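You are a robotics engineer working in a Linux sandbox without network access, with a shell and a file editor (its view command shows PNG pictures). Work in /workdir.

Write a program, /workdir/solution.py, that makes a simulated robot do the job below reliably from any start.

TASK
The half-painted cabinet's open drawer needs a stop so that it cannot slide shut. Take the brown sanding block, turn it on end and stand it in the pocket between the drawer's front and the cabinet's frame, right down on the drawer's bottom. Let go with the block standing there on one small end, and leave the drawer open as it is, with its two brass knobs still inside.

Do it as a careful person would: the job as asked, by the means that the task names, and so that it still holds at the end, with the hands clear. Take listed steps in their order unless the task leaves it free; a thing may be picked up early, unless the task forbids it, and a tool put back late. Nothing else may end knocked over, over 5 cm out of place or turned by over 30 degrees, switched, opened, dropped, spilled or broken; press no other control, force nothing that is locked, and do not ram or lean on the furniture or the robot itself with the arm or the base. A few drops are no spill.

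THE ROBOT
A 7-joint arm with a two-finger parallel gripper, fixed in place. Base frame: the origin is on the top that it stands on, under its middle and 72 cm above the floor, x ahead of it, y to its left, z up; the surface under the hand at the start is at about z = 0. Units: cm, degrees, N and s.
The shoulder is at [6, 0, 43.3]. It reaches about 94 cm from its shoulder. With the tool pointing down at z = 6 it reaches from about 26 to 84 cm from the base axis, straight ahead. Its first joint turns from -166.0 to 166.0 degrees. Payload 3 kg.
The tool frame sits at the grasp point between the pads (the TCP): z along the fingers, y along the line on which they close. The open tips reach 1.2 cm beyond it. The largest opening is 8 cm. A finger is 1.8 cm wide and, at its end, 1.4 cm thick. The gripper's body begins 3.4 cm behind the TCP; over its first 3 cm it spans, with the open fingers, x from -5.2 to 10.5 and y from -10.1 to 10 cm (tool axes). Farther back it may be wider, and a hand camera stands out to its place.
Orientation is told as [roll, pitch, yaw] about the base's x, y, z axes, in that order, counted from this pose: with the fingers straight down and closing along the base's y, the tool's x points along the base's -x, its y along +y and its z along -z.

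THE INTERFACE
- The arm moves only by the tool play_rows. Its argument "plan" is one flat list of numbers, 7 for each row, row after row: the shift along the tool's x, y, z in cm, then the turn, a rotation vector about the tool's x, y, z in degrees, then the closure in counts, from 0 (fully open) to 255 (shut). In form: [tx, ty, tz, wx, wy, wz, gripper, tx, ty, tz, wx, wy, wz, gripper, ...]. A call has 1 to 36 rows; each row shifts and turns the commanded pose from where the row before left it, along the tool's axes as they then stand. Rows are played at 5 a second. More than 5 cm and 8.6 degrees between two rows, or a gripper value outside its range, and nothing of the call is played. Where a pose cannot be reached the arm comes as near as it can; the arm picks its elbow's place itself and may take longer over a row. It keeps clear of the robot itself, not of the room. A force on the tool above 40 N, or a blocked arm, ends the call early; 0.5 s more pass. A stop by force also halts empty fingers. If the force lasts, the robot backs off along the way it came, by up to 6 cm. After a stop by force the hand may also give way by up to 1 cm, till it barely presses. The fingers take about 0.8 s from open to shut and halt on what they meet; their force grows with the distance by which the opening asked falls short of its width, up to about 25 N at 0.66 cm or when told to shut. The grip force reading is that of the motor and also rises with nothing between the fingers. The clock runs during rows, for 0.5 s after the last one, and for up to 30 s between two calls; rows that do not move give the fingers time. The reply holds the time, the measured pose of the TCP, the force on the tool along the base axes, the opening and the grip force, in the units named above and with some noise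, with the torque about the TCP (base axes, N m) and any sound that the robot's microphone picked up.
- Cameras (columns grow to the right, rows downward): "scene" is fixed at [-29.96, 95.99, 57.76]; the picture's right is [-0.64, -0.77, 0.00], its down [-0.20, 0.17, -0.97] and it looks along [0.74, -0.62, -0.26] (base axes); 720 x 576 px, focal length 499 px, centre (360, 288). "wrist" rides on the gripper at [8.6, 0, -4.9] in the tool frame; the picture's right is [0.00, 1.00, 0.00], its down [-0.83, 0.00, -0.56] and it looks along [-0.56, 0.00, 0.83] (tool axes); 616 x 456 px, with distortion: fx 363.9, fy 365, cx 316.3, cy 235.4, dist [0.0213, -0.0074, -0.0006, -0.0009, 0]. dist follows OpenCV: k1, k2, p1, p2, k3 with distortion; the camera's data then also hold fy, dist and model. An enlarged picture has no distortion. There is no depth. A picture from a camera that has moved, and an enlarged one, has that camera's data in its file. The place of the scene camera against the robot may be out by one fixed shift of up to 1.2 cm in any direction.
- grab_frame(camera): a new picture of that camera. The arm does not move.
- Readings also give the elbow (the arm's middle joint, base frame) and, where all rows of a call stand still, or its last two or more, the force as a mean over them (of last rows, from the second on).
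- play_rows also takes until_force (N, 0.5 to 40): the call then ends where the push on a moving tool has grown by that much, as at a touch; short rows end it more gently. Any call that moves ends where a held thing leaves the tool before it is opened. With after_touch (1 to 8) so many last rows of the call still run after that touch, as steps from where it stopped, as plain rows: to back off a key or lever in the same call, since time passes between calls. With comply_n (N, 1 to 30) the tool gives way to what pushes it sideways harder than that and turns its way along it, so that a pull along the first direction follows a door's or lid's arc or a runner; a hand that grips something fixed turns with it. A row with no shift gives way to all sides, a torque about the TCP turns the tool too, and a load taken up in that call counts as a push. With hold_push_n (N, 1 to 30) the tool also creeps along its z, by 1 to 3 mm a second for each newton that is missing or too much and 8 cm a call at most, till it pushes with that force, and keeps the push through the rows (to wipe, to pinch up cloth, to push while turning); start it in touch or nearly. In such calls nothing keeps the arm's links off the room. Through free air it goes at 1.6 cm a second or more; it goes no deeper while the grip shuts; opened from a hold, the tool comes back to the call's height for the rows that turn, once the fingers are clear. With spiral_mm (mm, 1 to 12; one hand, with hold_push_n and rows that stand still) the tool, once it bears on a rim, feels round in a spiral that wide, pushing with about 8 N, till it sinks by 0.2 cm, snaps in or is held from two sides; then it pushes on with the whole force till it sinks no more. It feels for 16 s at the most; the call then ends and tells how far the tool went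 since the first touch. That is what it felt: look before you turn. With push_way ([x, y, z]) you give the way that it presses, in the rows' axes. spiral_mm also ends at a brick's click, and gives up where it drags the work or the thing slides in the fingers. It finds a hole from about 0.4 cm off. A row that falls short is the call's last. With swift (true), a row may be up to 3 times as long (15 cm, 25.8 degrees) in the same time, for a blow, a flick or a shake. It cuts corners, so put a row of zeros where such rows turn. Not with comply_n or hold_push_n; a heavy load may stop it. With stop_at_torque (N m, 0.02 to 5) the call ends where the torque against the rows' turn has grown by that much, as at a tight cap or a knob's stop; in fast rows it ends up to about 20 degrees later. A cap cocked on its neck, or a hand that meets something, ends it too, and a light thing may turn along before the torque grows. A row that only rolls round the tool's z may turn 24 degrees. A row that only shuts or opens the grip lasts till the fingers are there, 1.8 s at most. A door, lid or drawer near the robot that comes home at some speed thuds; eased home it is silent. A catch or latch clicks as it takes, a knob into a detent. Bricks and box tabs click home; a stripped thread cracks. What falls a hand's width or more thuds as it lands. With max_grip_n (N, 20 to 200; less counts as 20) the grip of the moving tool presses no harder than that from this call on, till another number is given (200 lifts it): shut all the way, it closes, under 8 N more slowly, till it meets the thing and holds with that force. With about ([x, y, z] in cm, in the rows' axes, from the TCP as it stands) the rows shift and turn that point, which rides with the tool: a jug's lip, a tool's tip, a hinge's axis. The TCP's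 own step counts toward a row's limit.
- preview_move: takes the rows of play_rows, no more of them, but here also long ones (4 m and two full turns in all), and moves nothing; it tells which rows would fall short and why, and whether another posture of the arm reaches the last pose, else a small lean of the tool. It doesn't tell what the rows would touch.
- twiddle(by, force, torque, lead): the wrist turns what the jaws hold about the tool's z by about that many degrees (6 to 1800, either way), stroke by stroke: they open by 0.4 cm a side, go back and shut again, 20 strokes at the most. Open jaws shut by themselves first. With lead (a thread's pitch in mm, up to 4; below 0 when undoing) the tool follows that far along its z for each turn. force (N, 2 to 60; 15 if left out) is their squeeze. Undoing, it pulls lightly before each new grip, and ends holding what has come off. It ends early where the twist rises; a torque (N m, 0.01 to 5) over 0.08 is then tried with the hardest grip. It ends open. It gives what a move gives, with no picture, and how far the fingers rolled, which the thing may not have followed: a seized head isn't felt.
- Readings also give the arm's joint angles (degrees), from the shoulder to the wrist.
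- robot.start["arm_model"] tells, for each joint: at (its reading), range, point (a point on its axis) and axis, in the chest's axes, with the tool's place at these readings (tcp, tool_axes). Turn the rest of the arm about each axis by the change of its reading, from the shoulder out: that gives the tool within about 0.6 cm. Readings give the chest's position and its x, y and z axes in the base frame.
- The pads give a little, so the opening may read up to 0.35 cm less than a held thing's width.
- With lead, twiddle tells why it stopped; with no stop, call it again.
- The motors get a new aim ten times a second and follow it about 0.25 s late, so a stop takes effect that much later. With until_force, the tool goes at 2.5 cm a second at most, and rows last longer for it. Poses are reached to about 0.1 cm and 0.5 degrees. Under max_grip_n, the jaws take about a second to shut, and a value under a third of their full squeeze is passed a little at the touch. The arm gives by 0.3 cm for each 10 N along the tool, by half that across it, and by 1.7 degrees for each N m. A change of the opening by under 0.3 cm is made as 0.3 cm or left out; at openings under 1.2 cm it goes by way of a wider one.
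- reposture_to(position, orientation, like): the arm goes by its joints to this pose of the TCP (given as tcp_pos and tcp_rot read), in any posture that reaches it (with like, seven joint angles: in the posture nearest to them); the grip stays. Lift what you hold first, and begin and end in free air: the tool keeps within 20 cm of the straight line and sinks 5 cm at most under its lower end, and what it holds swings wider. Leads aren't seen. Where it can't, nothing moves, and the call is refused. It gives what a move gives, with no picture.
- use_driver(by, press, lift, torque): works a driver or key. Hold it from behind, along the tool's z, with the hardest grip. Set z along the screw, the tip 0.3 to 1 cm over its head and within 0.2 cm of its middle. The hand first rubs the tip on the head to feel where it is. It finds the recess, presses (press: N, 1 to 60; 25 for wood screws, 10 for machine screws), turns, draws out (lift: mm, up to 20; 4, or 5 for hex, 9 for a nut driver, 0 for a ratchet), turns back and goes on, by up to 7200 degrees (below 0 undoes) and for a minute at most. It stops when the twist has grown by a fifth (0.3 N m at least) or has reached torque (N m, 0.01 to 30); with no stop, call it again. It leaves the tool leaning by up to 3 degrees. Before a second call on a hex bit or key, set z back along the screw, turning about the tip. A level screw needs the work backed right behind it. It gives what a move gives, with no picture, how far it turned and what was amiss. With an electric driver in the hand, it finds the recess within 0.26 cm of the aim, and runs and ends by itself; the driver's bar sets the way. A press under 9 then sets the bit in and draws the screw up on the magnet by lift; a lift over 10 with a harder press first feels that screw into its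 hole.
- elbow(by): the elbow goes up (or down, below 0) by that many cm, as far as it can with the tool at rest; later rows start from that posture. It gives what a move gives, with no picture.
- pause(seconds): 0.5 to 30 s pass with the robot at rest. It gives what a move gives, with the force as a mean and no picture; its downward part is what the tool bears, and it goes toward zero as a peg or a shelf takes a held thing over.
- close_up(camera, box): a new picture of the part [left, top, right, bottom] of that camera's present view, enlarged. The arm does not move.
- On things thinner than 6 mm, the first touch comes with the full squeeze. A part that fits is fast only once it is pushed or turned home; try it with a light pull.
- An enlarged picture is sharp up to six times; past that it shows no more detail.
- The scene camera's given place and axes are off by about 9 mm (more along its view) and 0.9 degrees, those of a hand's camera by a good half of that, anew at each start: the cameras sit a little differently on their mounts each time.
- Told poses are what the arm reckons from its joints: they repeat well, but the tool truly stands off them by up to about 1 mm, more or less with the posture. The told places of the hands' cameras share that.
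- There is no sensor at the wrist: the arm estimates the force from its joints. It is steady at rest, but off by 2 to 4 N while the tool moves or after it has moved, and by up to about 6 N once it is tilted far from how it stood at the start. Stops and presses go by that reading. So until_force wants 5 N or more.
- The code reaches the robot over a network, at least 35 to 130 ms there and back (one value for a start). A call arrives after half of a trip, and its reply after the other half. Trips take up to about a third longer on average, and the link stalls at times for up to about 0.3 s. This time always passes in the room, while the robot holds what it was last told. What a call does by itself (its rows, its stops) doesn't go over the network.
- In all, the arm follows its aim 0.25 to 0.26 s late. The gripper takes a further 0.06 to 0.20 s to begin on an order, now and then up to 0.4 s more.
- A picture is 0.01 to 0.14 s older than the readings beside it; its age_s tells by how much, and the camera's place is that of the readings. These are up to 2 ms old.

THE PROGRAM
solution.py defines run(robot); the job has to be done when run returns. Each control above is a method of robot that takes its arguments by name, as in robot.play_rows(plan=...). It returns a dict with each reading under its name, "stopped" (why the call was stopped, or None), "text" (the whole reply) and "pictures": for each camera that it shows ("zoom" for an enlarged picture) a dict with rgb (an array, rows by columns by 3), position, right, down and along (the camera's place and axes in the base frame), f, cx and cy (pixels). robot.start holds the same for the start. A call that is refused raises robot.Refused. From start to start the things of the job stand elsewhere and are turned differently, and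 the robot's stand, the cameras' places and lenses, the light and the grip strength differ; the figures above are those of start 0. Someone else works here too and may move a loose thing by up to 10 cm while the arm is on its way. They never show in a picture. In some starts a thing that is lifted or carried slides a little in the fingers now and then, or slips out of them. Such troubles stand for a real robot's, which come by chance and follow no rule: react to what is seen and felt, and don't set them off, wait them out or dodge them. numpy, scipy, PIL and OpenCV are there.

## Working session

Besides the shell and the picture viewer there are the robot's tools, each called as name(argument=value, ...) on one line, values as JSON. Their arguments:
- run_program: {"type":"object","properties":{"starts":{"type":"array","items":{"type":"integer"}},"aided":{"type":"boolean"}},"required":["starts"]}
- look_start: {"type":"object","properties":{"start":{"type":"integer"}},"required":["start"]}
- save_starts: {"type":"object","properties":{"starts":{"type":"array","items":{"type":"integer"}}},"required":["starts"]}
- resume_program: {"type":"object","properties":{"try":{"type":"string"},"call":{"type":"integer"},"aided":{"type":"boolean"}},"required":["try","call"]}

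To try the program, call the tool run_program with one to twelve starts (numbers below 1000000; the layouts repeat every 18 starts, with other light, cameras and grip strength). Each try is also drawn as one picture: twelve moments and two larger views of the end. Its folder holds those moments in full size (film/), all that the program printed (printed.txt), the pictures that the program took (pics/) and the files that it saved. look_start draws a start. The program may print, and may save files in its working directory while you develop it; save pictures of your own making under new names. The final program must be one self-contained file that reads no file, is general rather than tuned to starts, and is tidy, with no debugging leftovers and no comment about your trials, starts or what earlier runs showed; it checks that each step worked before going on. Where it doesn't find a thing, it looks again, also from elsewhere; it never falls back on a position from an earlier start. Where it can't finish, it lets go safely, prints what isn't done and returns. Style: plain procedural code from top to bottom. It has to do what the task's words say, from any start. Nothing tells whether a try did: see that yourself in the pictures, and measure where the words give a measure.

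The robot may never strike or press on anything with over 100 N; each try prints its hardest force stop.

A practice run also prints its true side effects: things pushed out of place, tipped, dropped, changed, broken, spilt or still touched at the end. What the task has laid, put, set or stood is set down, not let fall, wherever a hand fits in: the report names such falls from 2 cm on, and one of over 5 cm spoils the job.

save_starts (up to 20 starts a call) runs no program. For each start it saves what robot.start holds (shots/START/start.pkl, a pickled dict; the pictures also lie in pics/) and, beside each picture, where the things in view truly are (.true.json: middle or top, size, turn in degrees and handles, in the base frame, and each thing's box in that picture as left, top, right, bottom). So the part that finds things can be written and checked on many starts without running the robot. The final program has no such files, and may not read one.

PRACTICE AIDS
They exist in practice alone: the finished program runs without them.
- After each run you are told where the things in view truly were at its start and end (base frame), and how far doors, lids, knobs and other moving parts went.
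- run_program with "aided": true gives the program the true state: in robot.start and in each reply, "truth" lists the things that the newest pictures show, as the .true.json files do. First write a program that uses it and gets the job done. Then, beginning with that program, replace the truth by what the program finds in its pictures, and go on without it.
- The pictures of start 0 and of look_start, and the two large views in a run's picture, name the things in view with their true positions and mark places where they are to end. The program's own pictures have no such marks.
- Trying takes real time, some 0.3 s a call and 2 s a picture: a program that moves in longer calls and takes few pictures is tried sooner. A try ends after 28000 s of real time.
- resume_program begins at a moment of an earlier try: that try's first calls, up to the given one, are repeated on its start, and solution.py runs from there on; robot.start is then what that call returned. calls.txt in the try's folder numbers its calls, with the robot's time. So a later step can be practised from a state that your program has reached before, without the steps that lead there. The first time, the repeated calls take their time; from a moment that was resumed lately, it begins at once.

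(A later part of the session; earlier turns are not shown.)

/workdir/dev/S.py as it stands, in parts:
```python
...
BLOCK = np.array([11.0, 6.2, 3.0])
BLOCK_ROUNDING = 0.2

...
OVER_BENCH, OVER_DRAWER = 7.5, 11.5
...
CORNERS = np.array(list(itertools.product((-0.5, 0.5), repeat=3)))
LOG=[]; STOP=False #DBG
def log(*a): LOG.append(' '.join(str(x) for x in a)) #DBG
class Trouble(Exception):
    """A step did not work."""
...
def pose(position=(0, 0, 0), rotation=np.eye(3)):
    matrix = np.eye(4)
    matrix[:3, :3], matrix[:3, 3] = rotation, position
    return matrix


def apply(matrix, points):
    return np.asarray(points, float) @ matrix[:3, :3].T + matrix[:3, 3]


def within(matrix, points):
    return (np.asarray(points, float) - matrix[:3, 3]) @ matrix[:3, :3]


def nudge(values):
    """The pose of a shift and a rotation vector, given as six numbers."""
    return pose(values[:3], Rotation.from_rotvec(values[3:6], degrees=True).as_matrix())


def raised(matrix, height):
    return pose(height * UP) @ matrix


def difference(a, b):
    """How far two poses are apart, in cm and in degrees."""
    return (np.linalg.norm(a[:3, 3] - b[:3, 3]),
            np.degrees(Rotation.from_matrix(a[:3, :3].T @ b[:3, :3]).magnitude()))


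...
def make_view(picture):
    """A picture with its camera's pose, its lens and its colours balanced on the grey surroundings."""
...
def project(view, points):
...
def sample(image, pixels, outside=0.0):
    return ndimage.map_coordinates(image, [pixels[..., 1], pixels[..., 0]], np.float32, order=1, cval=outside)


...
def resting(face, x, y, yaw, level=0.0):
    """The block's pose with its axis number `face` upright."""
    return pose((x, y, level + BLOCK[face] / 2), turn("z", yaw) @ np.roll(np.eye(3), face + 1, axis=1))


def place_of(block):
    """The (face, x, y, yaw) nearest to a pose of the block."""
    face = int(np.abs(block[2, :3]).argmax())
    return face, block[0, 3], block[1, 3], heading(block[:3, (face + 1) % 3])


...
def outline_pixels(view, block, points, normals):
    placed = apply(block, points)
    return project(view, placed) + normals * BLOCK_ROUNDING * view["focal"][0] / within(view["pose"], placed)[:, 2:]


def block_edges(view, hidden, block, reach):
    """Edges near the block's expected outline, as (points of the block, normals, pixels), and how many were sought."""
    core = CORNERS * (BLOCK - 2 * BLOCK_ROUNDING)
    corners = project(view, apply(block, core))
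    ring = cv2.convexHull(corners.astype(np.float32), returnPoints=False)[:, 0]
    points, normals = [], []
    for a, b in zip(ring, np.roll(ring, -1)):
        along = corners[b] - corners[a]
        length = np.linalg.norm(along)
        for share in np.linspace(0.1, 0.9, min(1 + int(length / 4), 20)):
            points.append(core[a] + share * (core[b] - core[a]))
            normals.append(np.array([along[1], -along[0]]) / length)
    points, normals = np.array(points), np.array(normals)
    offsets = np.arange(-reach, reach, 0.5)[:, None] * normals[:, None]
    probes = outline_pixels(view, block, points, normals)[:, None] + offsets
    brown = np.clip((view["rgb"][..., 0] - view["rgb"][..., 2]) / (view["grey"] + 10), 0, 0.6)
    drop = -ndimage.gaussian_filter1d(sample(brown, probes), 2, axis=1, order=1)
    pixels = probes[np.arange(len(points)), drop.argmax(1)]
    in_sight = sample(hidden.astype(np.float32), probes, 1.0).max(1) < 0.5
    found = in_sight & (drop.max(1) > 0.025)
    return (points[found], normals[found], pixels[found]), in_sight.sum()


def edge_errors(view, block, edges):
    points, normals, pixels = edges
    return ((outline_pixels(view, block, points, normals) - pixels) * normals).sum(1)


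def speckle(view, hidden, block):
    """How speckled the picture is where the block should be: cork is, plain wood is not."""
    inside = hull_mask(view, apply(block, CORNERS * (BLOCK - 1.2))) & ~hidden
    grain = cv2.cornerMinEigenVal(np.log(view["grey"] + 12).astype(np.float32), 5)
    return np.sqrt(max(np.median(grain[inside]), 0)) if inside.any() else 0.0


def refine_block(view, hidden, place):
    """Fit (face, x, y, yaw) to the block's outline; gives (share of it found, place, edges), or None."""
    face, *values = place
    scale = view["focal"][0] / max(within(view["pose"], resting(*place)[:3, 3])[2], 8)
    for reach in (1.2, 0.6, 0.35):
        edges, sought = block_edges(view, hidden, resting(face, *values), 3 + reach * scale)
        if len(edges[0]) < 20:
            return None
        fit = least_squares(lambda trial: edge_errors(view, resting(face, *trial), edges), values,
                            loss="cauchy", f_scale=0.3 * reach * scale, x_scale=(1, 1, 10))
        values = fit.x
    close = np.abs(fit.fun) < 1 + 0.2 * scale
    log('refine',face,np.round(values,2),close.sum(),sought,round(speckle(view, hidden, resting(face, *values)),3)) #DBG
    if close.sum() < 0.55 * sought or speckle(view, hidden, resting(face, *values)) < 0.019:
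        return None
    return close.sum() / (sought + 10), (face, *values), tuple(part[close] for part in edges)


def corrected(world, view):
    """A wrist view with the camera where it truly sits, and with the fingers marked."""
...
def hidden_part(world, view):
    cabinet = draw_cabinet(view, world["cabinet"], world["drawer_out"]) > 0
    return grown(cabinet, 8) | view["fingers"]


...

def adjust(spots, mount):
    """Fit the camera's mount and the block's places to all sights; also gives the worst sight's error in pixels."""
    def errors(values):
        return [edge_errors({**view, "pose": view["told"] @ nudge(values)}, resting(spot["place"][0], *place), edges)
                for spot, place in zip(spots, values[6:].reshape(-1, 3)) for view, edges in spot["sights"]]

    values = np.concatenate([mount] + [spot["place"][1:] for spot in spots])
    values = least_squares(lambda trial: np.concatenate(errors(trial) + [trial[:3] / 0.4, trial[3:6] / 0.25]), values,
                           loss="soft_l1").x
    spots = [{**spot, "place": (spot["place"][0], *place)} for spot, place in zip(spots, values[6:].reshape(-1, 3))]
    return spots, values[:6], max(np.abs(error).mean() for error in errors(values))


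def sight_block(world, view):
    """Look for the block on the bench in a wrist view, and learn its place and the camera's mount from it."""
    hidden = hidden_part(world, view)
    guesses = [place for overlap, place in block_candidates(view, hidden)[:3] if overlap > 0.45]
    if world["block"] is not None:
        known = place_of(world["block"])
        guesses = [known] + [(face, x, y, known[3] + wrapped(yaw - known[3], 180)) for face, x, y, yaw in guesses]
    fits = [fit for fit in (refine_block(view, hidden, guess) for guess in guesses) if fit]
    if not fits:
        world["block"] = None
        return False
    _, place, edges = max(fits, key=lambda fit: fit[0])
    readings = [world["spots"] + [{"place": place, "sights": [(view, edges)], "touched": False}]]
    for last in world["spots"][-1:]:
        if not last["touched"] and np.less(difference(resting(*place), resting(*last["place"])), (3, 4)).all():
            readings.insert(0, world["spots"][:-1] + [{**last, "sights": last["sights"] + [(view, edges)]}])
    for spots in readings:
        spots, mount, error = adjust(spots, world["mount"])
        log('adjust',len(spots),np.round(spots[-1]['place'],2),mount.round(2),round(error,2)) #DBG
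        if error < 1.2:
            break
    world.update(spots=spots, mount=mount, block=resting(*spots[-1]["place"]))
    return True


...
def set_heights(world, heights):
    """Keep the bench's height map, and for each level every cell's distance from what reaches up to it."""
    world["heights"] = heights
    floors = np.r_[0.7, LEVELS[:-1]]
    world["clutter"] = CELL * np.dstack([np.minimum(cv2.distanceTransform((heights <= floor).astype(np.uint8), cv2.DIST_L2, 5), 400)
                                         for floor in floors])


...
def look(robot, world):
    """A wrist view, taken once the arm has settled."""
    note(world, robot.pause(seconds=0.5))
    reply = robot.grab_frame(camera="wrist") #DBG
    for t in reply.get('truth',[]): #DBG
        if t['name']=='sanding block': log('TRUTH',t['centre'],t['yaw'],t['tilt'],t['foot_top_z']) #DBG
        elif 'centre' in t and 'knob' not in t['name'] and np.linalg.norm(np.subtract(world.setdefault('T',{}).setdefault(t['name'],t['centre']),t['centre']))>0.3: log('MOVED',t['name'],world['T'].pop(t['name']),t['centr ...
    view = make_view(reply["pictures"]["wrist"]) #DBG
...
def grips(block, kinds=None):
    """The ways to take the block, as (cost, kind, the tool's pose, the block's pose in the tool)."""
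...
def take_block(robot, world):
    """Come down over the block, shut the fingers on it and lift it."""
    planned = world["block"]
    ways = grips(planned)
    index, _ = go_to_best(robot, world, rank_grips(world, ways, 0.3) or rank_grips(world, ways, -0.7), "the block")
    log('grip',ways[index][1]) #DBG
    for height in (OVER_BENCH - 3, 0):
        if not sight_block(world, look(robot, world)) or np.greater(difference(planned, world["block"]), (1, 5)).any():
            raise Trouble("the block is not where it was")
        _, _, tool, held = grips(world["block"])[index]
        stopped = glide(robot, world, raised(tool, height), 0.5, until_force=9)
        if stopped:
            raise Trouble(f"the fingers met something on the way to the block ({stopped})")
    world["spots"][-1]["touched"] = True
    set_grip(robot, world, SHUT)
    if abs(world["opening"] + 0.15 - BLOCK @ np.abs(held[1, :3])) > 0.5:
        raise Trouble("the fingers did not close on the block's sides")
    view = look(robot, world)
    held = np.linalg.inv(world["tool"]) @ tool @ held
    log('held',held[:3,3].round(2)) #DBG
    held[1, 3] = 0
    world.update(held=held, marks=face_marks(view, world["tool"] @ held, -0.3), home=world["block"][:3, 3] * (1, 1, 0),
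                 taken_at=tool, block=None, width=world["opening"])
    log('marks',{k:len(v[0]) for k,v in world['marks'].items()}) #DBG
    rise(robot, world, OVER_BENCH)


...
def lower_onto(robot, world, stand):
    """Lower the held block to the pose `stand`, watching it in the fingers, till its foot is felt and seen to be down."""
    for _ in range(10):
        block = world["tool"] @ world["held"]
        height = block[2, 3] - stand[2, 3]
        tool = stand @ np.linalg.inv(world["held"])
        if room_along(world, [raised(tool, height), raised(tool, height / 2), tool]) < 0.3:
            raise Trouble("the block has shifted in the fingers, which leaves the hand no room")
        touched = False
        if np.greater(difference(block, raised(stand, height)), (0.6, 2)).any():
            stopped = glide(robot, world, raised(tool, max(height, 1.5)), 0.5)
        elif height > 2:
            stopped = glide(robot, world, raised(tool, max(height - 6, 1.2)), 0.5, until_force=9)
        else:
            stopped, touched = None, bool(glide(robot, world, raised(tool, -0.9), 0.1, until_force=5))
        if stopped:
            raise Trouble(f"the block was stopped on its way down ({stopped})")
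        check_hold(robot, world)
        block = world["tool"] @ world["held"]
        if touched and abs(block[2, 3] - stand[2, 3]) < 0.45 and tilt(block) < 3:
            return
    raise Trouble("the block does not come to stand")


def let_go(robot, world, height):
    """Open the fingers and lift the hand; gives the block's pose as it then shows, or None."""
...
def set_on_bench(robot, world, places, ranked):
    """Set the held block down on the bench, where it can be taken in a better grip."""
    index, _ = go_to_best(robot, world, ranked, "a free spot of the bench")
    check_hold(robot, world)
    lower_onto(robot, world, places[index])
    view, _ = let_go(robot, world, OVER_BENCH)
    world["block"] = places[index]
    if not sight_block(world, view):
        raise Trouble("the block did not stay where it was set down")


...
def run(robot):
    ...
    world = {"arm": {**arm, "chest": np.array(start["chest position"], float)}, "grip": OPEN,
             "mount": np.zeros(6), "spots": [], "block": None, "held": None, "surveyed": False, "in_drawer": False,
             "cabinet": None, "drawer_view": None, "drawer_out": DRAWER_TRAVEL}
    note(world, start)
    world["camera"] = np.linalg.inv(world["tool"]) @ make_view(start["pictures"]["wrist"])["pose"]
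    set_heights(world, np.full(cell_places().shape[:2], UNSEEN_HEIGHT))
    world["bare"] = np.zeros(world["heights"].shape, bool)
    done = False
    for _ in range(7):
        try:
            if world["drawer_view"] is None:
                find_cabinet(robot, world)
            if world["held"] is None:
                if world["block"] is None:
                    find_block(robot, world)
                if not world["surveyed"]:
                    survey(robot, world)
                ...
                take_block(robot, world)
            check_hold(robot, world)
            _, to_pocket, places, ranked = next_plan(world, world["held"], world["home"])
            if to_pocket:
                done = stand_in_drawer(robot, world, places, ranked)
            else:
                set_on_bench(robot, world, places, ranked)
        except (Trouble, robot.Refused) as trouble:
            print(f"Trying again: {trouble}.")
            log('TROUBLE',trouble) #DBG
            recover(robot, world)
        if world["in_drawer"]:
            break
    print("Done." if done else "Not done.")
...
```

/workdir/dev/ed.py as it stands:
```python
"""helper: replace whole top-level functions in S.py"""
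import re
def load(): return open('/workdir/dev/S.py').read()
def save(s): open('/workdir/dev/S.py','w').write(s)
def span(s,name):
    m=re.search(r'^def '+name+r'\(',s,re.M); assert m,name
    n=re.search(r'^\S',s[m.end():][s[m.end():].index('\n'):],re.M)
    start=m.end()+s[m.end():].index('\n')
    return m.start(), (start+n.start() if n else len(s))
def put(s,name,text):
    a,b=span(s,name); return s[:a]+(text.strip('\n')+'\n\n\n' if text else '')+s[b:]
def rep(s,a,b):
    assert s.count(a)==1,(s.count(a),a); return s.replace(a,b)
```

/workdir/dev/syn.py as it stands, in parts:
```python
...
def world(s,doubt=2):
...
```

```bash
cd /workdir/runs; grep -v '^travel' 011_start9/log.txt | grep -m1 -A48 '^grip' | cut -c1-130 | grep -v -E '^glide|refine' | awk '!/^   @/{if(p)print p; p=""; print; next}{p=$0}'; grep -h -E '^(marks|final|held)' 011_start{0,16}/log.txt
```

```text
grip (2, 18, 0, 2.4)
   @ 39.5 [38.44, -32.59, 9.42] [-0.1, -17.9, -39.2] [0.7, 0.5, -0.9] 7.99 0.1 None []
TRUTH [40.8, -34.5, 1.5] -39.0 0 [0.0, 3.0]
adjust 1 [  2.    40.86 -34.66 140.78] [-0.71 -0.27 -0.22 -0.25  0.41 -0.03] 1.21
adjust 2 [  2.    40.76 -34.25 140.56] [-0.33 -0.57 -0.46 -0.57 -0.03 -0.11] 1.16
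   @ 42.9 [38.38, -32.33, 6.38] [-0.1, -17.9, -39.7] [0.2, 1.2, 0.1] 7.99 0.0 None []
TRUTH [40.8, -34.5, 1.5] -39.0 0 [0.0, 3.0]
adjust 2 [  2.    40.49 -34.31 140.66] [-0.64 -0.73 -0.54 -0.78  0.25  0.08] 1.59
adjust 3 [  2.    40.41 -34.12 140.6 ] [-0.53 -0.87 -0.64 -0.94  0.13 -0.02] 1.59
   @ 48.8 [37.99, -32.14, 1.86] [0.1, -18.1, -39.4] [0.6, -0.2, -1.3] 6.15 24.0 None []
TRUTH [40.8, -34.5, 1.5] -39.0 0 [0.0, 3.0]
held [-2.86  0.    1.31]
marks {(0, -1): 173}
   @ 51.6 [37.99, -32.09, 9.37] [0.1, -18.1, -39.4] [0.1, 0.5, -0.4] 6.15 23.8 None []
TRUTH [40.8, -34.5, 9.0] -39.0 0 [7.5, 10.5]
match 115 [ 0.02 -0.03 -0.01 -0.01  0.16  0.06] 0.15
hold [-2.88 -0.03  1.33] block [ 40.41 -34.11   9.  ] tilt 0.2
go a free spot of the bench 52 128 [3.6 7. ] 4
   @ 59.8 [34.64, -33.83, 16.15] [0.1, 71.5, 40.1] [1.0, 1.3, 2.8] 6.15 24.1 None []
TRUTH [34.3, -34.0, 12.4] 64.0 90 [6.8, 17.9]
match 101 [-0.12  0.   -0.09  0.18  0.09 -0.  ] 0.19
hold [-2.74 -0.02  1.37] block [ 34.32 -34.13  13.12] tilt 0.2
   @ 64.2 [34.71, -33.78, 10.16] [0.1, 71.5, 40.1] [0.1, 1.7, 3.3] 6.15 24.5 None []
TRUTH [34.4, -34.0, 6.4] 63.0 90 [0.9, 11.9]
match 99 [ 0.02 -0.03 -0.03 -0.04 -0.03 -0.19] 0.16
hold [-2.75 -0.05  1.41] block [ 34.39 -34.12   7.11] tilt 0.2
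   @ 68.3 [34.72, -33.81, 9.3] [-0.3, 71.9, 39.7] [-0.3, 1.5, 3.1] 6.15 24.0 None []
TRUTH [34.4, -34.0, 5.5] 137.0 90 [0.0, 11.0]
match 102 [-0.01 -0.03 -0.01 -0.    0.01  0.05] 0.18
hold [-2.73 -0.08  1.41] block [ 34.4  -34.19   6.26] tilt 0.3
held [0.45 0.09 0.29]
marks {(0, 1): 243, (2, 1): 619}
held [1.94 0.07 2.09]
marks {(2, 1): 956}
held [ 0.66 -0.05  3.05]
marks {(2, -1): 1019}
final -5.56 -0.0 47.77 0.1
held [ 1.81 -0.05  2.1 ]
marks {(2, 1): 876}
held [1.92 0.02 2.11]
marks {(2, 1): 895}
held [ 0.59 -0.09  3.  ]
marks {(2, -1): 857}
final -5.46 -0.01 47.88 0.1
```

```bash
cd /workdir/runs/011_start9; grep -E '^(adjust|refine)' log.txt | head -16; ls pics | grep wrist.png | head -9 | tr '\n' ' '; python -c "
import json,glob;print(json.load(open(sorted(glob.glob('pics/*wrist.json'))[3])))" | cut -c1-700
```

```text
refine 2 [ 40.98 -34.27 140.51] 67 67 0.042
refine 0 [ 45.53 -15.96  -5.87] 17 52 0.021
adjust 1 [  2.    40.95 -34.39 140.5 ] [-0.09  0.04 -0.29  0.01 -0.03 -0.01] 0.18
refine 2 [ 41.1  -34.67 140.69] 60 60 0.039
refine 2 [ 41.1  -34.67 140.71] 60 60 0.039
refine 0 [ 46.33 -17.5   99.17] 27 53 0.022
adjust 1 [  2.    40.86 -34.62 140.57] [-0.23 -0.06 -0.26 -0.   -0.12 -0.04] 0.28
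refine 2 [ 40.79 -34.62 140.68] 60 60 0.039
refine 2 [ 40.79 -34.61 140.45] 60 60 0.039
refine 0 [ 47.56 -15.93 174.45] 15 45 0.022
adjust 1 [  2.    40.85 -34.6  140.59] [-0.22 -0.09 -0.19  0.   -0.1  -0.02] 0.28
refine 2 [ 40.85 -34.64 140.31] 57 57 0.038
refine 2 [ 40.84 -34.64 140.37] 57 57 0.038
refine 0 [ 44.9  -15.68 201.63] 20 44 0.022
adjust 1 [  2.    40.84 -34.61 140.61] [-0.25 -0.07 -0.22  0.02 -0.07 -0.07] 0.31
refine 2 [ 41.2  -34.51 140.4 ] 95 95 0.042
000_wrist.png 006_wrist.png 014_wrist.png 017_wrist.png 021_wrist.png 024_wrist.png 029_wrist.png 033_wrist.png 038_wrist.png {'position': [35.01, -20.63, 54.63], 'right': [0.9846, 0.1749, -0.0025], 'down': [0.1608, -0.8991, 0.4073], 'along': [0.069, -0.4014, -0.9133], 'f': 363.9, 'cx': 316.3, 'cy': 235.4, 'fy': 365.0, 'dist': [0.0213, -0.0074, -0.0006, -0.0009, 0], 'model': 'radial', 'age_s': 0.039}
```

```bash
cd /workdir/dev && cat > rv.py <<'E'
import pickle, numpy as np, cv2, json, glob, re, S
from PIL import Image
np.set_printoptions(suppress=True,linewidth=200,precision=2)
def load(run):
    d='/workdir/runs/'+run
    w=pickle.load(open(d+'/world.pkl','rb')); S.set_heights(w,w['heights']); w['spots']=[]
    views=[]
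    for f in sorted(glob.glob(d+'/pics/*_wrist.png'))[1:]:
        def get(f=f,opening=8.0):
            p=json.load(open(f[:-4]+'.json')); p['rgb']=np.array(Image.open(f).convert('RGB'))
            v=S.make_view(p); return {**v,'told':v['pose'],'tool':v['pose']@np.linalg.inv(w['camera']),'opening':opening,'raw':p['rgb']}
        views.append(get)
    return w,views
E
cat > dbg4.py <<'E'
from rv import *
import sys
w,V=load(sys.argv[1]); w['mount']=np.zeros(6); w['block']=None
ims=[]
for i in range(1,7):
    v=S.corrected(w,V[i]()); S.LOG.clear(); S.sight_block(w,v); print([l for l in S.LOG if l[0]=='a'])
    if i in (4,5,6):
        v=S.corrected(w,v); im=v['raw'][...,::-1].copy(); e=w['spots'][-1]['sights'][-1][1]
        c=S.project(v,w['block'][:3,3]); sc=5 if i==4 else 1.6
        M=np.array([[sc,0,220-sc*c[0]],[0,sc,220-sc*c[1]]]); im=cv2.warpAffine(im,M,(440,440))
        for p,col in ((e[2],(0,255,0)),(S.outline_pixels(v,w['block'],e[0],e[1]),(255,0,255))):
            for q in p: cv2.circle(im,tuple(np.round(q*sc+M[:,2]).astype(int)),1,col,-1)
        ims.append(im)
cv2.imwrite('o.png',np.hstack(ims))
E
python dbg4.py 011_start9
```

```text
['adjust 1 [  2.    40.95 -34.39 140.5 ] [-0.09  0.04 -0.29  0.01 -0.03 -0.01] 0.18']
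['adjust 1 [  2.    40.86 -34.62 140.57] [-0.23 -0.06 -0.26 -0.   -0.12 -0.04] 0.28']
['adjust 1 [  2.    40.85 -34.6  140.59] [-0.22 -0.09 -0.19  0.   -0.1  -0.02] 0.28']
['adjust 1 [  2.    40.84 -34.61 140.61] [-0.25 -0.07 -0.22  0.02 -0.07 -0.07] 0.31']
['adjust 1 [  2.    40.86 -34.66 140.78] [-0.71 -0.27 -0.22 -0.25  0.41 -0.03] 1.21', 'adjust 2 [  2.    40.76 -34.25 140.56] [-0.33 -0.57 -0.46 -0.57 -0.03 -0.11] 1.16']
['adjust 2 [  2.    40.49 -34.31 140.66] [-0.64 -0.73 -0.54 -0.78  0.25  0.08] 1.59', 'adjust 3 [  2.    40.41 -34.12 140.6 ] [-0.53 -0.87 -0.64 -0.94  0.13 -0.02] 1.59']
```

View /workdir/dev/o.png

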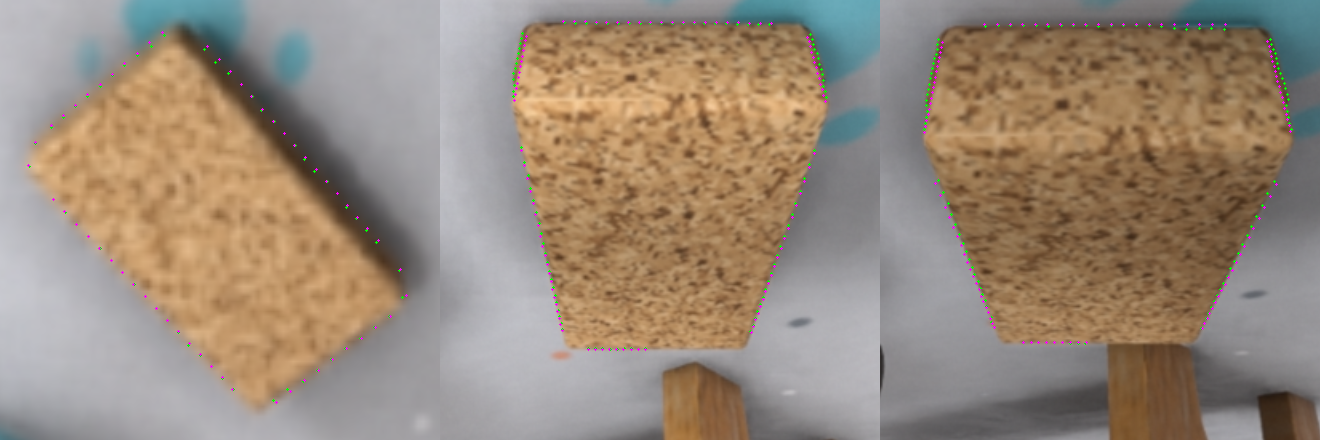

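```bash
cd /workdir/dev && sed -n '5,7p' ../runs/011_start9/calls.txt | cut -c1-150; cat >> rv.py <<'E'
def looks(run):
    """(getter, opening, truth) for each wrist look"""
    d='/workdir/runs/'+run
    w,V=load(run)
    calls=[l for l in open(d+'/calls.txt') if re.match(r'\s*\d',l)]
    lines=open(d+'/log.txt').read().split('\n'); at=[i for i,l in enumerate(lines) if l.startswith('   @')]
    out=[];k=0;n=0
    for c in calls:
        if 'grab_frame' in c or 'close_up' in c:
            if 'wrist' in c or glob.glob(d+'/pics/%03d_wrist.png'%int(re.match(r'\s*(\d+)',c)[1])):
                l=lines[at[k]]; opening=float(l.split(']')[3].split()[0]); T=None
                for l2 in lines[at[k]+1:at[k]+4]:
                    if l2.startswith('   @'): break
                    if l2.startswith('TRUTH'): T=[float(x) for x in re.findall(r'-?[\d.]+',l2)]
                out.append((V[n],opening,T)); n+=1
        else: k+=1
    return w,out
E
cat > shape.py <<'E'
from rv import *
import sys
S.mount_known=lambda w:True
D=[]
for run in sys.argv[1:]:
    w,L=looks(run); sights=[]
    for g,op,T in L:
        if T is None or op<7.5 or T[5]>0.05: continue
        v=S.corrected(w,g()); hid=S.hidden_part(w,v)
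        gs=[(2,T[0],T[1],T[3])] if T[2]<2 else [(0,T[0],T[1],y) for y in range(0,180,15)]
        f=[x for x in (S.refine_block(v,hid,q) for q in gs) if x]
        if not f: continue
        sh,place,e=max(f,key=lambda x:x[0])
        if sh<0.7: continue
        sights.append(({k:v[k] for k in('told','pose','focal','centre','dist')},e,place,T))
    D.append((run,sights)); print(run,len(sights))
pickle.dump(D,open('sights.pkl','wb'))
E
python shape.py 010_start0 011_start0 011_start9 011_start16
```

```text
5 6.5 s grab_frame
6 7.4 s grab_frame
7 7.8 s close_up
010_start0 0
011_start0 3
011_start9 2
011_start16 2
```

```bash
cd /workdir/dev && head -12 ../runs/011_start9/calls.txt | cut -c1-100| tr '\n' ';'; ls ../runs/011_start9/pics | grep png | head -10 | tr '\n' ' '; python - <<'E'
s=open('rv.py').read()
s=s.replace("%int(re.match(r'\\s*(\\d+)',c)[1]))","%(1+int(re.match(r'\\s*(\\d+)',c)[1])))")
open('rv.py','w').write(s)
E
python shape.py 010_start0 011_start0 011_start9 011_start16
```

```text
1 0.2 s grab_frame;2 4.0 s reposture_to;3 5.4 s reposture_to;4 6.5 s pause;5 6.5 s grab_frame;6 7.4 s grab_frame;7 7.8 s close_up;8 10.4 s reposture_to;9 12.1 s reposture_to;10 13.4 s reposture_to;11 14.5 s pause;12 14.7 s grab_frame;000_scene.png 000_wrist.png 001_scene.png 006_wrist.png 007_scene.png 008_zoom.png 014_wrist.png 017_wrist.png 021_wrist.png 024_wrist.png 010_start0 1
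011_start0 0
011_start9 2
011_start16 1
```

```bash
cd /workdir/dev && python - <<'E'
s=open('rv.py').read()
s=s[:s.index('def looks')]+'''def looks(run):
    """(getter, opening, truth) for each wrist look"""
    d='/workdir/runs/'+run
    w,V=load(run)
    lines=[l for l in open(d+'/log.txt').read().split('\\n') if not l.startswith('MOVED')]
    num=lambda l:[float(x) for x in re.findall(r'-?\\d+\\.?\\d*',l)]
    E=[(num(lines[i-1]),num(l)) for i,l in enumerate(lines) if l.startswith('TRUTH')]
    out=[];k=0
    for g,f in zip(V,sorted(glob.glob(d+'/pics/*_wrist.json'))[1:]):
        p=json.load(open(f)); tool=S.pose(p['position'],np.column_stack([p['right'],p['down'],p['along']]))@np.linalg.inv(w['camera'])
        if k<len(E) and np.linalg.norm(tool[:3,3]-E[k][0][1:4])<0.15: out.append((g,E[k][0][10],E[k][1])); k+=1
        else: out.append((g,8.0,None))
    return w,out
'''
open('rv.py','w').write(s)
E
python shape.py 010_start0 011_start0 011_start9 011_start16
cat > shape2.py <<'E'
from rv import *
from scipy.optimize import least_squares
D=pickle.load(open('sights.pkl','rb'))
core0=S.BLOCK-2*S.BLOCK_ROUNDING
keys=[];x0=[11,6.2,3,0.2,0,0]
for run,ss in D:
    m=len(x0); x0+=[0]*9; pl={}
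    for v,e,place,T in ss:
        k=tuple(T[:3])
        if k not in pl: pl[k]=len(x0); x0+=list(place[1:])
        keys.append((v,e,place,T,m,pl[k]))
def res(x,show=False):
    r=[]
    for v,e,place,T,m,p in keys:
        S.BLOCK_ROUNDING=x[3]
        vv={**v,'pose':v['told']@S.nudge(x[m:m+6]),'focal':v['focal']*(1+x[m+6]/100),'centre':v['centre']+x[m+7:m+9]}
        yaw=x[p+2]+np.round((place[3]-x[p+2])/180)*180
        b=S.resting(place[0],x[p],x[p+1],yaw); b[2,3]=x[place[0]]/2+x[5]
        er=S.edge_errors(vv,b,(e[0]/core0*(x[:3]-2*x[3]),e[1],e[2]))+x[4]
        if show: print(m,place[0],round(S.within(vv['pose'],b[:3,3])[2]),np.abs(er).mean().round(2),er.mean().round(2),end=' | ')
        r+= [er,(x[p:p+2]-T[:2])/0.05]
    for m in {k[4] for k in keys}: r.append(x[m:m+9]/[1,1,1,1,1,1,FS,0.01,0.01])
    return np.concatenate(r)
for FS in (0.001,1):
    f=least_squares(res,np.array(x0,float),loss='soft_l1',max_nfev=25); print(f.cost,f.x[:6].round(3).tolist())
    for m in sorted({k[4] for k in keys}): print(f.x[m:m+7])
res(f.x,True)
E
python shape2.py
```

```text
010_start0 41
011_start0 11
011_start9 7
011_start16 15
925.717124044339 [10.91, 6.131, 2.71, 0.374, 0.5, 0.247]
[ 0.16  0.62 -0.22 -0.41  0.34 -0.34 -0.  ]
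[ 0.14  0.61 -0.23 -0.41  0.31 -0.24 -0.  ]
[-0.59 -0.14  0.15  0.04  0.29  0.29 -0.  ]
[-0.23  0.13 -0.01  0.28 -0.06 -0.22 -0.  ]
913.0128296335099 [10.895, 6.115, 2.7, 0.379, 0.652, 0.259]
[ 0.15  0.61 -0.15 -0.44  0.35 -0.34 -0.41]
[ 0.13  0.6  -0.15 -0.45  0.31 -0.23 -0.5 ]
[-0.59 -0.16  0.25 -0.    0.26  0.29 -0.69]
[-0.23  0.12  0.07  0.24 -0.07 -0.19 -0.49]
6 2 48 0.46 -0.1 | 6 2 53 0.43 -0.06 | 6 2 56 0.62 0.08 | 6 2 56 0.41 0.07 | 6 2 15 0.31 -0.04 | 6 2 13 0.45 0.23 | 6 2 15 0.43 0.05 | 6 2 47 0.27 -0.03 | 6 2 56 0.29 -0.02 | 6 2 53 0.37 -0.07 | 6 2 56 0.26 0.14 | 6 2 17 0.3 0.02 | 6 2 14 0.29 0.1 | 6 2 47 0.33 -0.05 | 6 2 56 0.37 -0.02 | 6 2 53 0.3 -0.07 | 6 2 56 0.27 0.14 | 6 2 17 0.28 -0.0 | 6 2 14 0.29 0.16 | 6 2 47 0.43 -0.05 | 6 2 56 0.28 -0.04 | 6 2 53 0.3 -0.07 | 6 2 55 0.27 0.12 | 6 2 17 0.36 -0.02 | 6 2 14 0.33 0.03 | 6 0 10 0.64 0.24 | 6 0 47 0.41 -0.2 | 6 0 54 0.33 -0.08 | 6 0 54 0.49 0.02 | 6 0 55 0.36 0.14 | 6 0 16 0.71 -0.34 | 6 0 47 0.53 -0.15 | 6 0 54 0.35 -0.11 | 6 0 54 0.47 0.09 | 6 0 55 0.49 -0.03 | 6 0 16 0.81 -0.19 | 6 0 47 0.45 -0.22 | 6 0 54 0.35 -0.07 | 6 0 54 0.61 0.13 | 6 0 55 0.34 0.03 | 6 0 16 0.76 -0.41 | 30 2 48 0.29 -0.1 | 30 2 54 0.31 -0.05 | 30 2 56 0.25 0.04 | 30 2 56 0.32 0.03 | 30 2 15 0.37 -0.1 | 30 2 13 0.33 -0.09 | 30 2 15 0.36 0.04 | 30 2 17 0.28 -0.03 | 30 2 14 0.26 -0.09 | 30 0 16 0.78 -0.14 | 30 0 14 0.92 0.43 | 48 2 67 0.31 0.05 | 48 2 47 0.39 -0.08 | 48 2 54 0.23 0.05 | 48 2 54 0.25 0.05 | 48 2 57 0.24 0.2 | 48 2 16 0.72 0.02 | 48 2 14 0.68 -0.13 | 60 2 47 0.19 0.11 | 60 2 55 0.29 0.25 | 60 2 53 0.25 0.11 | 60 2 55 0.29 0.25 | 60 2 17 0.37 -0.28 | 60 2 14 0.28 0.03 | 60 2 44 0.43 -0.27 | 60 2 56 0.27 -0.07 | 60 2 53 0.29 -0.11 | 60 2 55 0.24 0.07 | 60 2 17 0.32 -0.14 | 60 2 14 0.21 0.14 | 60 0 10 4.15 -3.63 | 60 0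 16 1.02 0.08 | 60 0 14 1.13 0.35 | 
```

```bash
cd /workdir/dev && cat > dbg5.py <<'E'
from rv import *
S.mount_known=lambda w:True
w,L=looks('011_start16'); ims=[]
w['mount']=np.array([-.23,.13,-.2,.28,-.06,-.22])
for g,op,T in L:
    if T and op>7.5 and T[2]==5.5 and len(ims)<2:
        v=S.corrected(w,g()); hid=S.hidden_part(w,v)
        sh,place,e=max([x for x in (S.refine_block(v,hid,(0,T[0],T[1],y)) for y in range(0,180,15)) if x],key=lambda x:x[0]); b=S.resting(*place)
        im=v['raw'][...,::-1].copy(); print(sh,place,T)
        for p,col in ((e[2],(0,255,0)),(S.outline_pixels(v,b,e[0],e[1]),(255,0,255))):
            for q in p: cv2.circle(im,tuple(np.round(q).astype(int)),1,col,-1)
        ims.append(im)
cv2.imwrite('o.png',np.hstack(ims))
E
python dbg5.py
```

```text
0.8507462686567164 (0, np.float64(64.98223558138538), np.float64(-28.247927341812588), np.float64(128.43912011842045)) [64.8, -28.4, 5.5, 40.0, 90.0, 0.0, 11.0]
0.9145299145299145 (0, np.float64(64.92836352156738), np.float64(-28.3017571396598), np.float64(128.71553840289627)) [64.8, -28.4, 5.5, 40.0, 90.0, 0.0, 11.0]
```

View /workdir/dev/o.png

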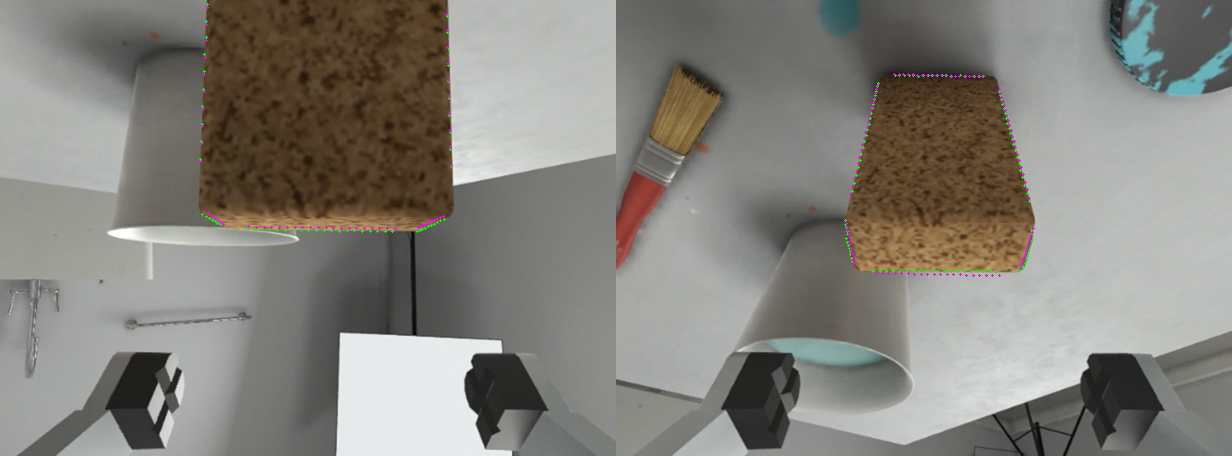

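```bash
cd /workdir/dev && cat > shape3.py <<'E'
from rv import *
from scipy.optimize import least_squares
D=pickle.load(open('sights.pkl','rb'))[1:]
core0=S.BLOCK-0.4
keys=[];x0=[11,6.2,3,0.2,0.2,0.2,0,0]
for run,ss in D:
    m=len(x0); x0+=[0]*6; pl={}
    for v,e,place,T in ss:
        k=tuple(T[:3])
        if k not in pl: pl[k]=len(x0); x0+=list(place[1:])
        keys.append((v,e,place,T,m,pl[k]))
def res(x,show=False):
    r=[(x[:8]-x0[:8])*PR]
    for v,e,place,T,m,p in keys:
        u=e[0]/core0; ax=np.abs(u).argmin(1); rad=x[3:6][ax][:,None]
        S.BLOCK_ROUNDING=rad
        vv={**v,'pose':v['told']@S.nudge(x[m:m+6])}
        yaw=x[p+2]+np.round((place[3]-x[p+2])/180)*180
        b=S.resting(place[0],x[p],x[p+1],yaw); b[2,3]+=x[7]
        er=S.edge_errors(vv,b,(u*(x[:3]-2*rad),e[1],e[2]))+x[6]
        if show: print(place[0],round(S.within(vv['pose'],b[:3,3])[2]),np.abs(er).mean().round(2),end=' | ')
        r+= [er,(x[p:p+2]-T[:2])/0.1]
    for m in {k[4] for k in keys}: r.append(x[m:m+6])
    return np.concatenate(r)
for PR in ([0]*8,[1e4]*3+[0]*5,[1e4]*3+[0]*4+[1e4]):
    PR=np.array(PR)
    f=least_squares(res,np.array(x0,float),loss='soft_l1',max_nfev=40); print(f.cost,f.x[:8].round(3).tolist())
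    for m in sorted({k[4] for k in keys}): print(f.x[m:m+6])
res(f.x,True)
E
python shape3.py
```

```text
435.3107204713093 [11.073, 6.392, 2.789, 0.665, 0.351, 0.452, -0.117, 0.083]
[ 0.13  0.55 -0.41 -0.52  0.31 -0.18]
[-0.68 -0.22  0.01 -0.1   0.37  0.12]
[-0.24  0.05 -0.18  0.19 -0.02 -0.23]
493.52111520801805 [11.0, 6.2, 3.0, 0.712, 0.696, 0.469, 0.388, 0.147]
[ 0.12  0.59 -0.2  -0.46  0.32 -0.2 ]
[-0.6  -0.09  0.19  0.08  0.3   0.26]
[-0.24  0.08  0.04  0.24 -0.02 -0.27]
581.6521186084889 [11.0, 6.2, 3.0, 0.631, 0.612, 0.404, 0.399, 0.0]
[ 0.12  0.5  -0.19 -0.53  0.35 -0.24]
[-0.66 -0.22  0.22 -0.07  0.37  0.14]
[-0.23 -0.02  0.09  0.17 -0.02 -0.16]
2 48 0.27 | 2 54 0.33 | 2 56 0.3 | 2 56 0.33 | 2 15 0.29 | 2 13 0.47 | 2 15 0.57 | 2 17 0.48 | 2 14 0.66 | 0 16 0.49 | 0 14 0.53 | 2 68 0.24 | 2 47 0.36 | 2 54 0.2 | 2 54 0.27 | 2 57 0.28 | 2 16 0.54 | 2 14 0.77 | 2 47 0.3 | 2 56 0.36 | 2 53 0.25 | 2 55 0.3 | 2 17 0.38 | 2 14 0.33 | 2 44 0.57 | 2 56 0.41 | 2 53 0.37 | 2 55 0.38 | 2 17 0.33 | 2 14 0.27 | 0 10 4.35 | 0 16 0.75 | 0 14 0.88 | 
```

```bash
cd /workdir/dev && python - <<'E'
from ed import *
s=load()
s=rep(s,"BLOCK_ROUNDING = 0.2","BLOCK_ROUNDING = np.array([0.6, 0.6, 0.4])  # of the edges along each axis")
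s=put(s,'outline_pixels','''
def scale_at(view, points):
    """Pixels for each cm at these points."""
    return view["focal"][0] / np.maximum(within(view["pose"], points)[..., 2], 5)


def outline_pixels(view, block, points, radii, normals):
    placed = apply(block, points)
    return project(view, placed) + normals * (radii * scale_at(view, placed) + 0.4)[:, None]
''')
s=put(s,'block_edges','''
def block_edges(view, hidden, block, reach):
    """Edges near the block's expected outline, as (points, radii, normals, pixels), and how many were sought."""
    corners = project(view, apply(block, CORNERS * (BLOCK - 1)))
    ring = cv2.convexHull(corners.astype(np.float32), returnPoints=False)[:, 0]
    points, radii, normals = [], [], []
    for a, b in zip(ring, np.roll(ring, -1)):
        edge, along = CORNERS[b] - CORNERS[a], corners[b] - corners[a]
        radius, length = BLOCK_ROUNDING[np.abs(edge).argmax()], np.linalg.norm(along)
        for share in np.linspace(0.05, 0.95, min(1 + int(length / 4), 3 + int(1.5 * np.abs(edge) @ BLOCK))):
            points.append((CORNERS[a] + share * edge) * (BLOCK - 2 * radius))
            radii.append(radius)
            normals.append(np.array([along[1], -along[0]]) / length)
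    points, radii, normals = np.array(points), np.array(radii), np.array(normals)
    offsets = np.arange(-reach, reach, 0.5)[:, None] * normals[:, None]
    probes = outline_pixels(view, block, points, radii, normals)[:, None] + offsets
    brown = np.clip((view["rgb"][..., 0] - view["rgb"][..., 2]) / (view["grey"] + 10), 0, 0.6)
    drop = -ndimage.gaussian_filter1d(sample(brown, probes), 2, axis=1, order=1)
    pixels = probes[np.arange(len(points)), drop.argmax(1)]
    in_sight = sample(hidden.astype(np.float32), probes, 1.0).max(1) < 0.5
    found = in_sight & (drop.max(1) > 0.025)
    return (points[found], radii[found], normals[found], pixels[found]), in_sight.sum()
''')
s=put(s,'edge_errors','''
def edge_errors(view, block, edges):
    """How far the edges lie from the block's outline, in cm."""
    points, radii, normals, pixels = edges
    off = ((outline_pixels(view, block, points, radii, normals) - pixels) * normals).sum(1)
    return off / scale_at(view, apply(block, points))
''')
s=put(s,'refine_block','''
def refine_block(view, hidden, place):
    """Fit (face, x, y, yaw) to the block's outline; gives (share of it found, place, edges), or None."""
    face, *values = place
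    scale = scale_at(view, resting(*place)[:3, 3])
    for reach in (1.2, 0.6, 0.35):
        edges, sought = block_edges(view, hidden, resting(face, *values), 3 + reach * scale)
        if len(edges[0]) < 20:
            return None
        fit = least_squares(lambda trial: edge_errors(view, resting(face, *trial), edges), values,
                            loss="cauchy", f_scale=0.3 * reach, x_scale=(1, 1, 10))
        values = fit.x
    close = np.abs(fit.fun) < 0.2 + 1 / scale
    log('refine',face,np.round(values,2),close.sum(),sought,round(speckle(view, hidden, resting(face, *values)),3)) #DBG
    if close.sum() < 0.65 * sought or speckle(view, hidden, resting(face, *values)) < 0.019:
        return None
    return close.sum() / (sought + 10), (face, *values), tuple(part[close] for part in edges)
''')
s=put(s,'adjust','''
def adjust(spots, mount):
    """Fit the camera's mount and the block's places to all sights; also gives the newest sight's error."""
    def errors(values):
        return [edge_errors({**view, "pose": view["told"] @ nudge(values)}, resting(spot["place"][0], *place), edges)
                for spot, place in zip(spots, values[6:].reshape(-1, 3)) for view, edges in spot["sights"]]

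    def weighed(values):
        return np.concatenate([np.concatenate(errors(values)) / SIG, values[:3] / 0.45, values[3:6] / 0.3])

    values = least_squares(weighed, np.concatenate([mount] + [spot["place"][1:] for spot in spots]), method="lm").x
    spots = [{**spot, "place": (spot["place"][0], *place)} for spot, place in zip(spots, values[6:].reshape(-1, 3))]
    return spots, values[:6], np.abs(errors(values)[-1]).mean()
''')
s=rep(s,"if error < 1.2:","if error < 0.12:")
s=rep(s,"LOG=[];","SIG=0.25; LOG=[];")
save(s)
E
cat > cal.py <<'E'
from rv import *
import sys
for run in sys.argv[2:]:
  w0,L=looks(run)
  for S.SIG in eval(sys.argv[1]):
    w={**w0,'mount':np.zeros(6),'block':None,'spots':[]}; out=[]
    for g,op,T in L[1:]:
        if op<7.5 and w['spots']: w['spots'][-1]['touched']=True
        if T is None or op<7.5 or T[5]>0.05: continue
        v=S.corrected(w,g()); S.LOG.clear()
        ok=S.sight_block(w,v)
        if not ok: out.append('X'); continue
        out.append('%d:%d e%.2f r%s'%(len(w['spots']),np.linalg.norm(v['pose'][:3,3]-T[:3]),np.linalg.norm(w['block'][:2,3]-T[:2]),S.LOG[-1].split()[-1]))
    print(run,S.SIG,w['mount'],' '.join(out).replace('0.','.'))
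E
python cal.py '(0.08,0.25)' 011_start0 011_start9 011_start16
```

```text
011_start0 0.08 [ 0.13  0.47 -0.21 -0.57  0.34 -0.23] 1:48 e.76 r.03 1:54 e.07 r.04 1:57 e.08 r.04 1:56 e.09 r.04 1:15 e.06 r.01 1:13 e.06 r.01 2:15 e.02 r.01 2:17 e.02 r.02 2:14 e.02 r.02 3:12 e.31 r.05 4:16 e.06 r.01 4:14 e.05 r.02
011_start0 0.25 [ 0.15  0.49 -0.21 -0.53  0.29 -0.09] 1:48 e.89 r.03 1:54 e.06 r.05 1:57 e.06 r.04 1:56 e.07 r.04 1:15 e.05 r.01 1:12 e.05 r.01 2:15 e.04 r.01 2:17 e.03 r.02 2:14 e.03 r.02 3:12 e.11 r.03 3:16 e.07 r.02 3:14 e.06 r.02
011_start9 0.08 [-0.7  -0.19  0.2  -0.09  0.42  0.05] 1:48 e.20 r.04 1:55 e.15 r.03 1:55 e.14 r.04 1:56 e.15 r.04 1:16 e.19 r.02 1:14 e.19 r.03
011_start9 0.25 [-0.67 -0.19  0.19 -0.08  0.39  0.08] 1:48 e.26 r.04 1:55 e.15 r.03 1:55 e.14 r.04 1:56 e.14 r.04 1:16 e.17 r.02 1:14 e.17 r.03
011_start16 0.08 [-0.28  0.03  0.04  0.22  0.05 -0.47] 1:47 e.17 r.02 1:56 e.14 r.03 1:54 e.10 r.03 1:55 e.10 r.05 1:17 e.11 r.02 1:14 e.11 r.01 X 2:47 e.03 r.03 2:56 e.04 r.03 2:53 e.04 r.02 2:55 e.04 r.04 2:17 e.03 r.02 2:14 e.03 r.01 3:11 e.35 r.04 4:16 e.07 r.02 4:14 e.05 r.02
011_start16 0.25 [-0.26  0.03  0.04  0.21  0.01 -0.36] 1:47 e.17 r.02 1:56 e.14 r.04 1:54 e.11 r.04 1:55 e.11 r.04 1:17 e.11 r.03 1:14 e.11 r.01 X 2:47 e.07 r.03 2:56 e.02 r.04 2:53 e.03 r.02 2:55 e.03 r.04 2:17 e.03 r.02 2:14 e.03 r.01 3:11 e.35 r.04 4:16 e.06 r.01 4:14 e.04 r.02
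```

```bash
cd /workdir/dev && python - <<'E'
from ed import *
s=load()
s=rep(s,"SIG=0.25; ",""); s=rep(s,"/ SIG","/ 0.15")
s=rep(s,'''        if not sight_block(world, look(robot, world)) or np.greater(difference(planned, world["block"]), (1, 5)).any():
            raise Trouble("the block is not where it was")
        _, _, tool, held = grips(world["block"])[index]
''','''        if not sight_block(world, look(robot, world)) or np.greater(difference(planned, world["block"]), (0.8, 5)).any():
            raise Trouble("the block is not where it was")
        _, _, tool, held = grips(world["block"])[index]
''')
s=rep(s,'''    view, _ = let_go(robot, world, OVER_BENCH)
    world["block"] = places[index]
    if not sight_block(world, view):
''','''    view, block = let_go(robot, world, OVER_BENCH)
    world["block"] = resting(*place_of(places[index] if block is None else block))
    if block is None and not sight_block(world, view):
''')
s=rep(s,"raised(tool, -0.9), 0.1","raised(tool, -1.2), 0.1")
s=rep(s,"stand[2, 3]) < 0.45","stand[2, 3]) < 0.8")
s=rep(s,'''            print(f"Trying again: {trouble}.")''','''            print(f"Trying again: {trouble}."[:70])''')
s=rep(s,"for _ in range(7):","for _ in range(9):")
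save(s)
E
cp S.py ../solution.py; cat > summ.py <<'E'
import sys,glob,re
for d in sorted(glob.glob(f'/workdir/runs/{sys.argv[1]}_start*'),key=lambda d:int(d.split('start')[1])):
    out=[];last='';room=99;nm=9999;sl=[];pre=''
    for l in open(d+'/log.txt'):
        l=l.strip()
        if l[:1]=='@': last=l
        if l[:4]=='grip': out.append('G'+l[l.index(',')+1:].replace(' ','').strip(')'))
        if l[:5]=='MOVED': out.append(l)
        if l[:6]=='travel': room=min(room,float(l.split('[')[-1][:-1]))
        if l[:5]=='match':
            n=[float(x) for x in re.findall(r'-?\d+\.?\d*',l)]; nm=min(nm,int(n[0]))
            if max(map(abs,n[1:4]))>0.3 or max(map(abs,n[4:7]))>2: out.append('slide'+str([round(x,1) for x in n[1:7]]).replace(' ',''))
        if l[:7]=='TROUBLE': out.append('!'+l[8:36]+' z'+last.split(']')[0].split()[-1])
        if l[:5]=='final': out.append(l)
    print(d.split('start')[1],f'room{room} m{nm}',' '.join(out))
E
```

```text
(no output)
```

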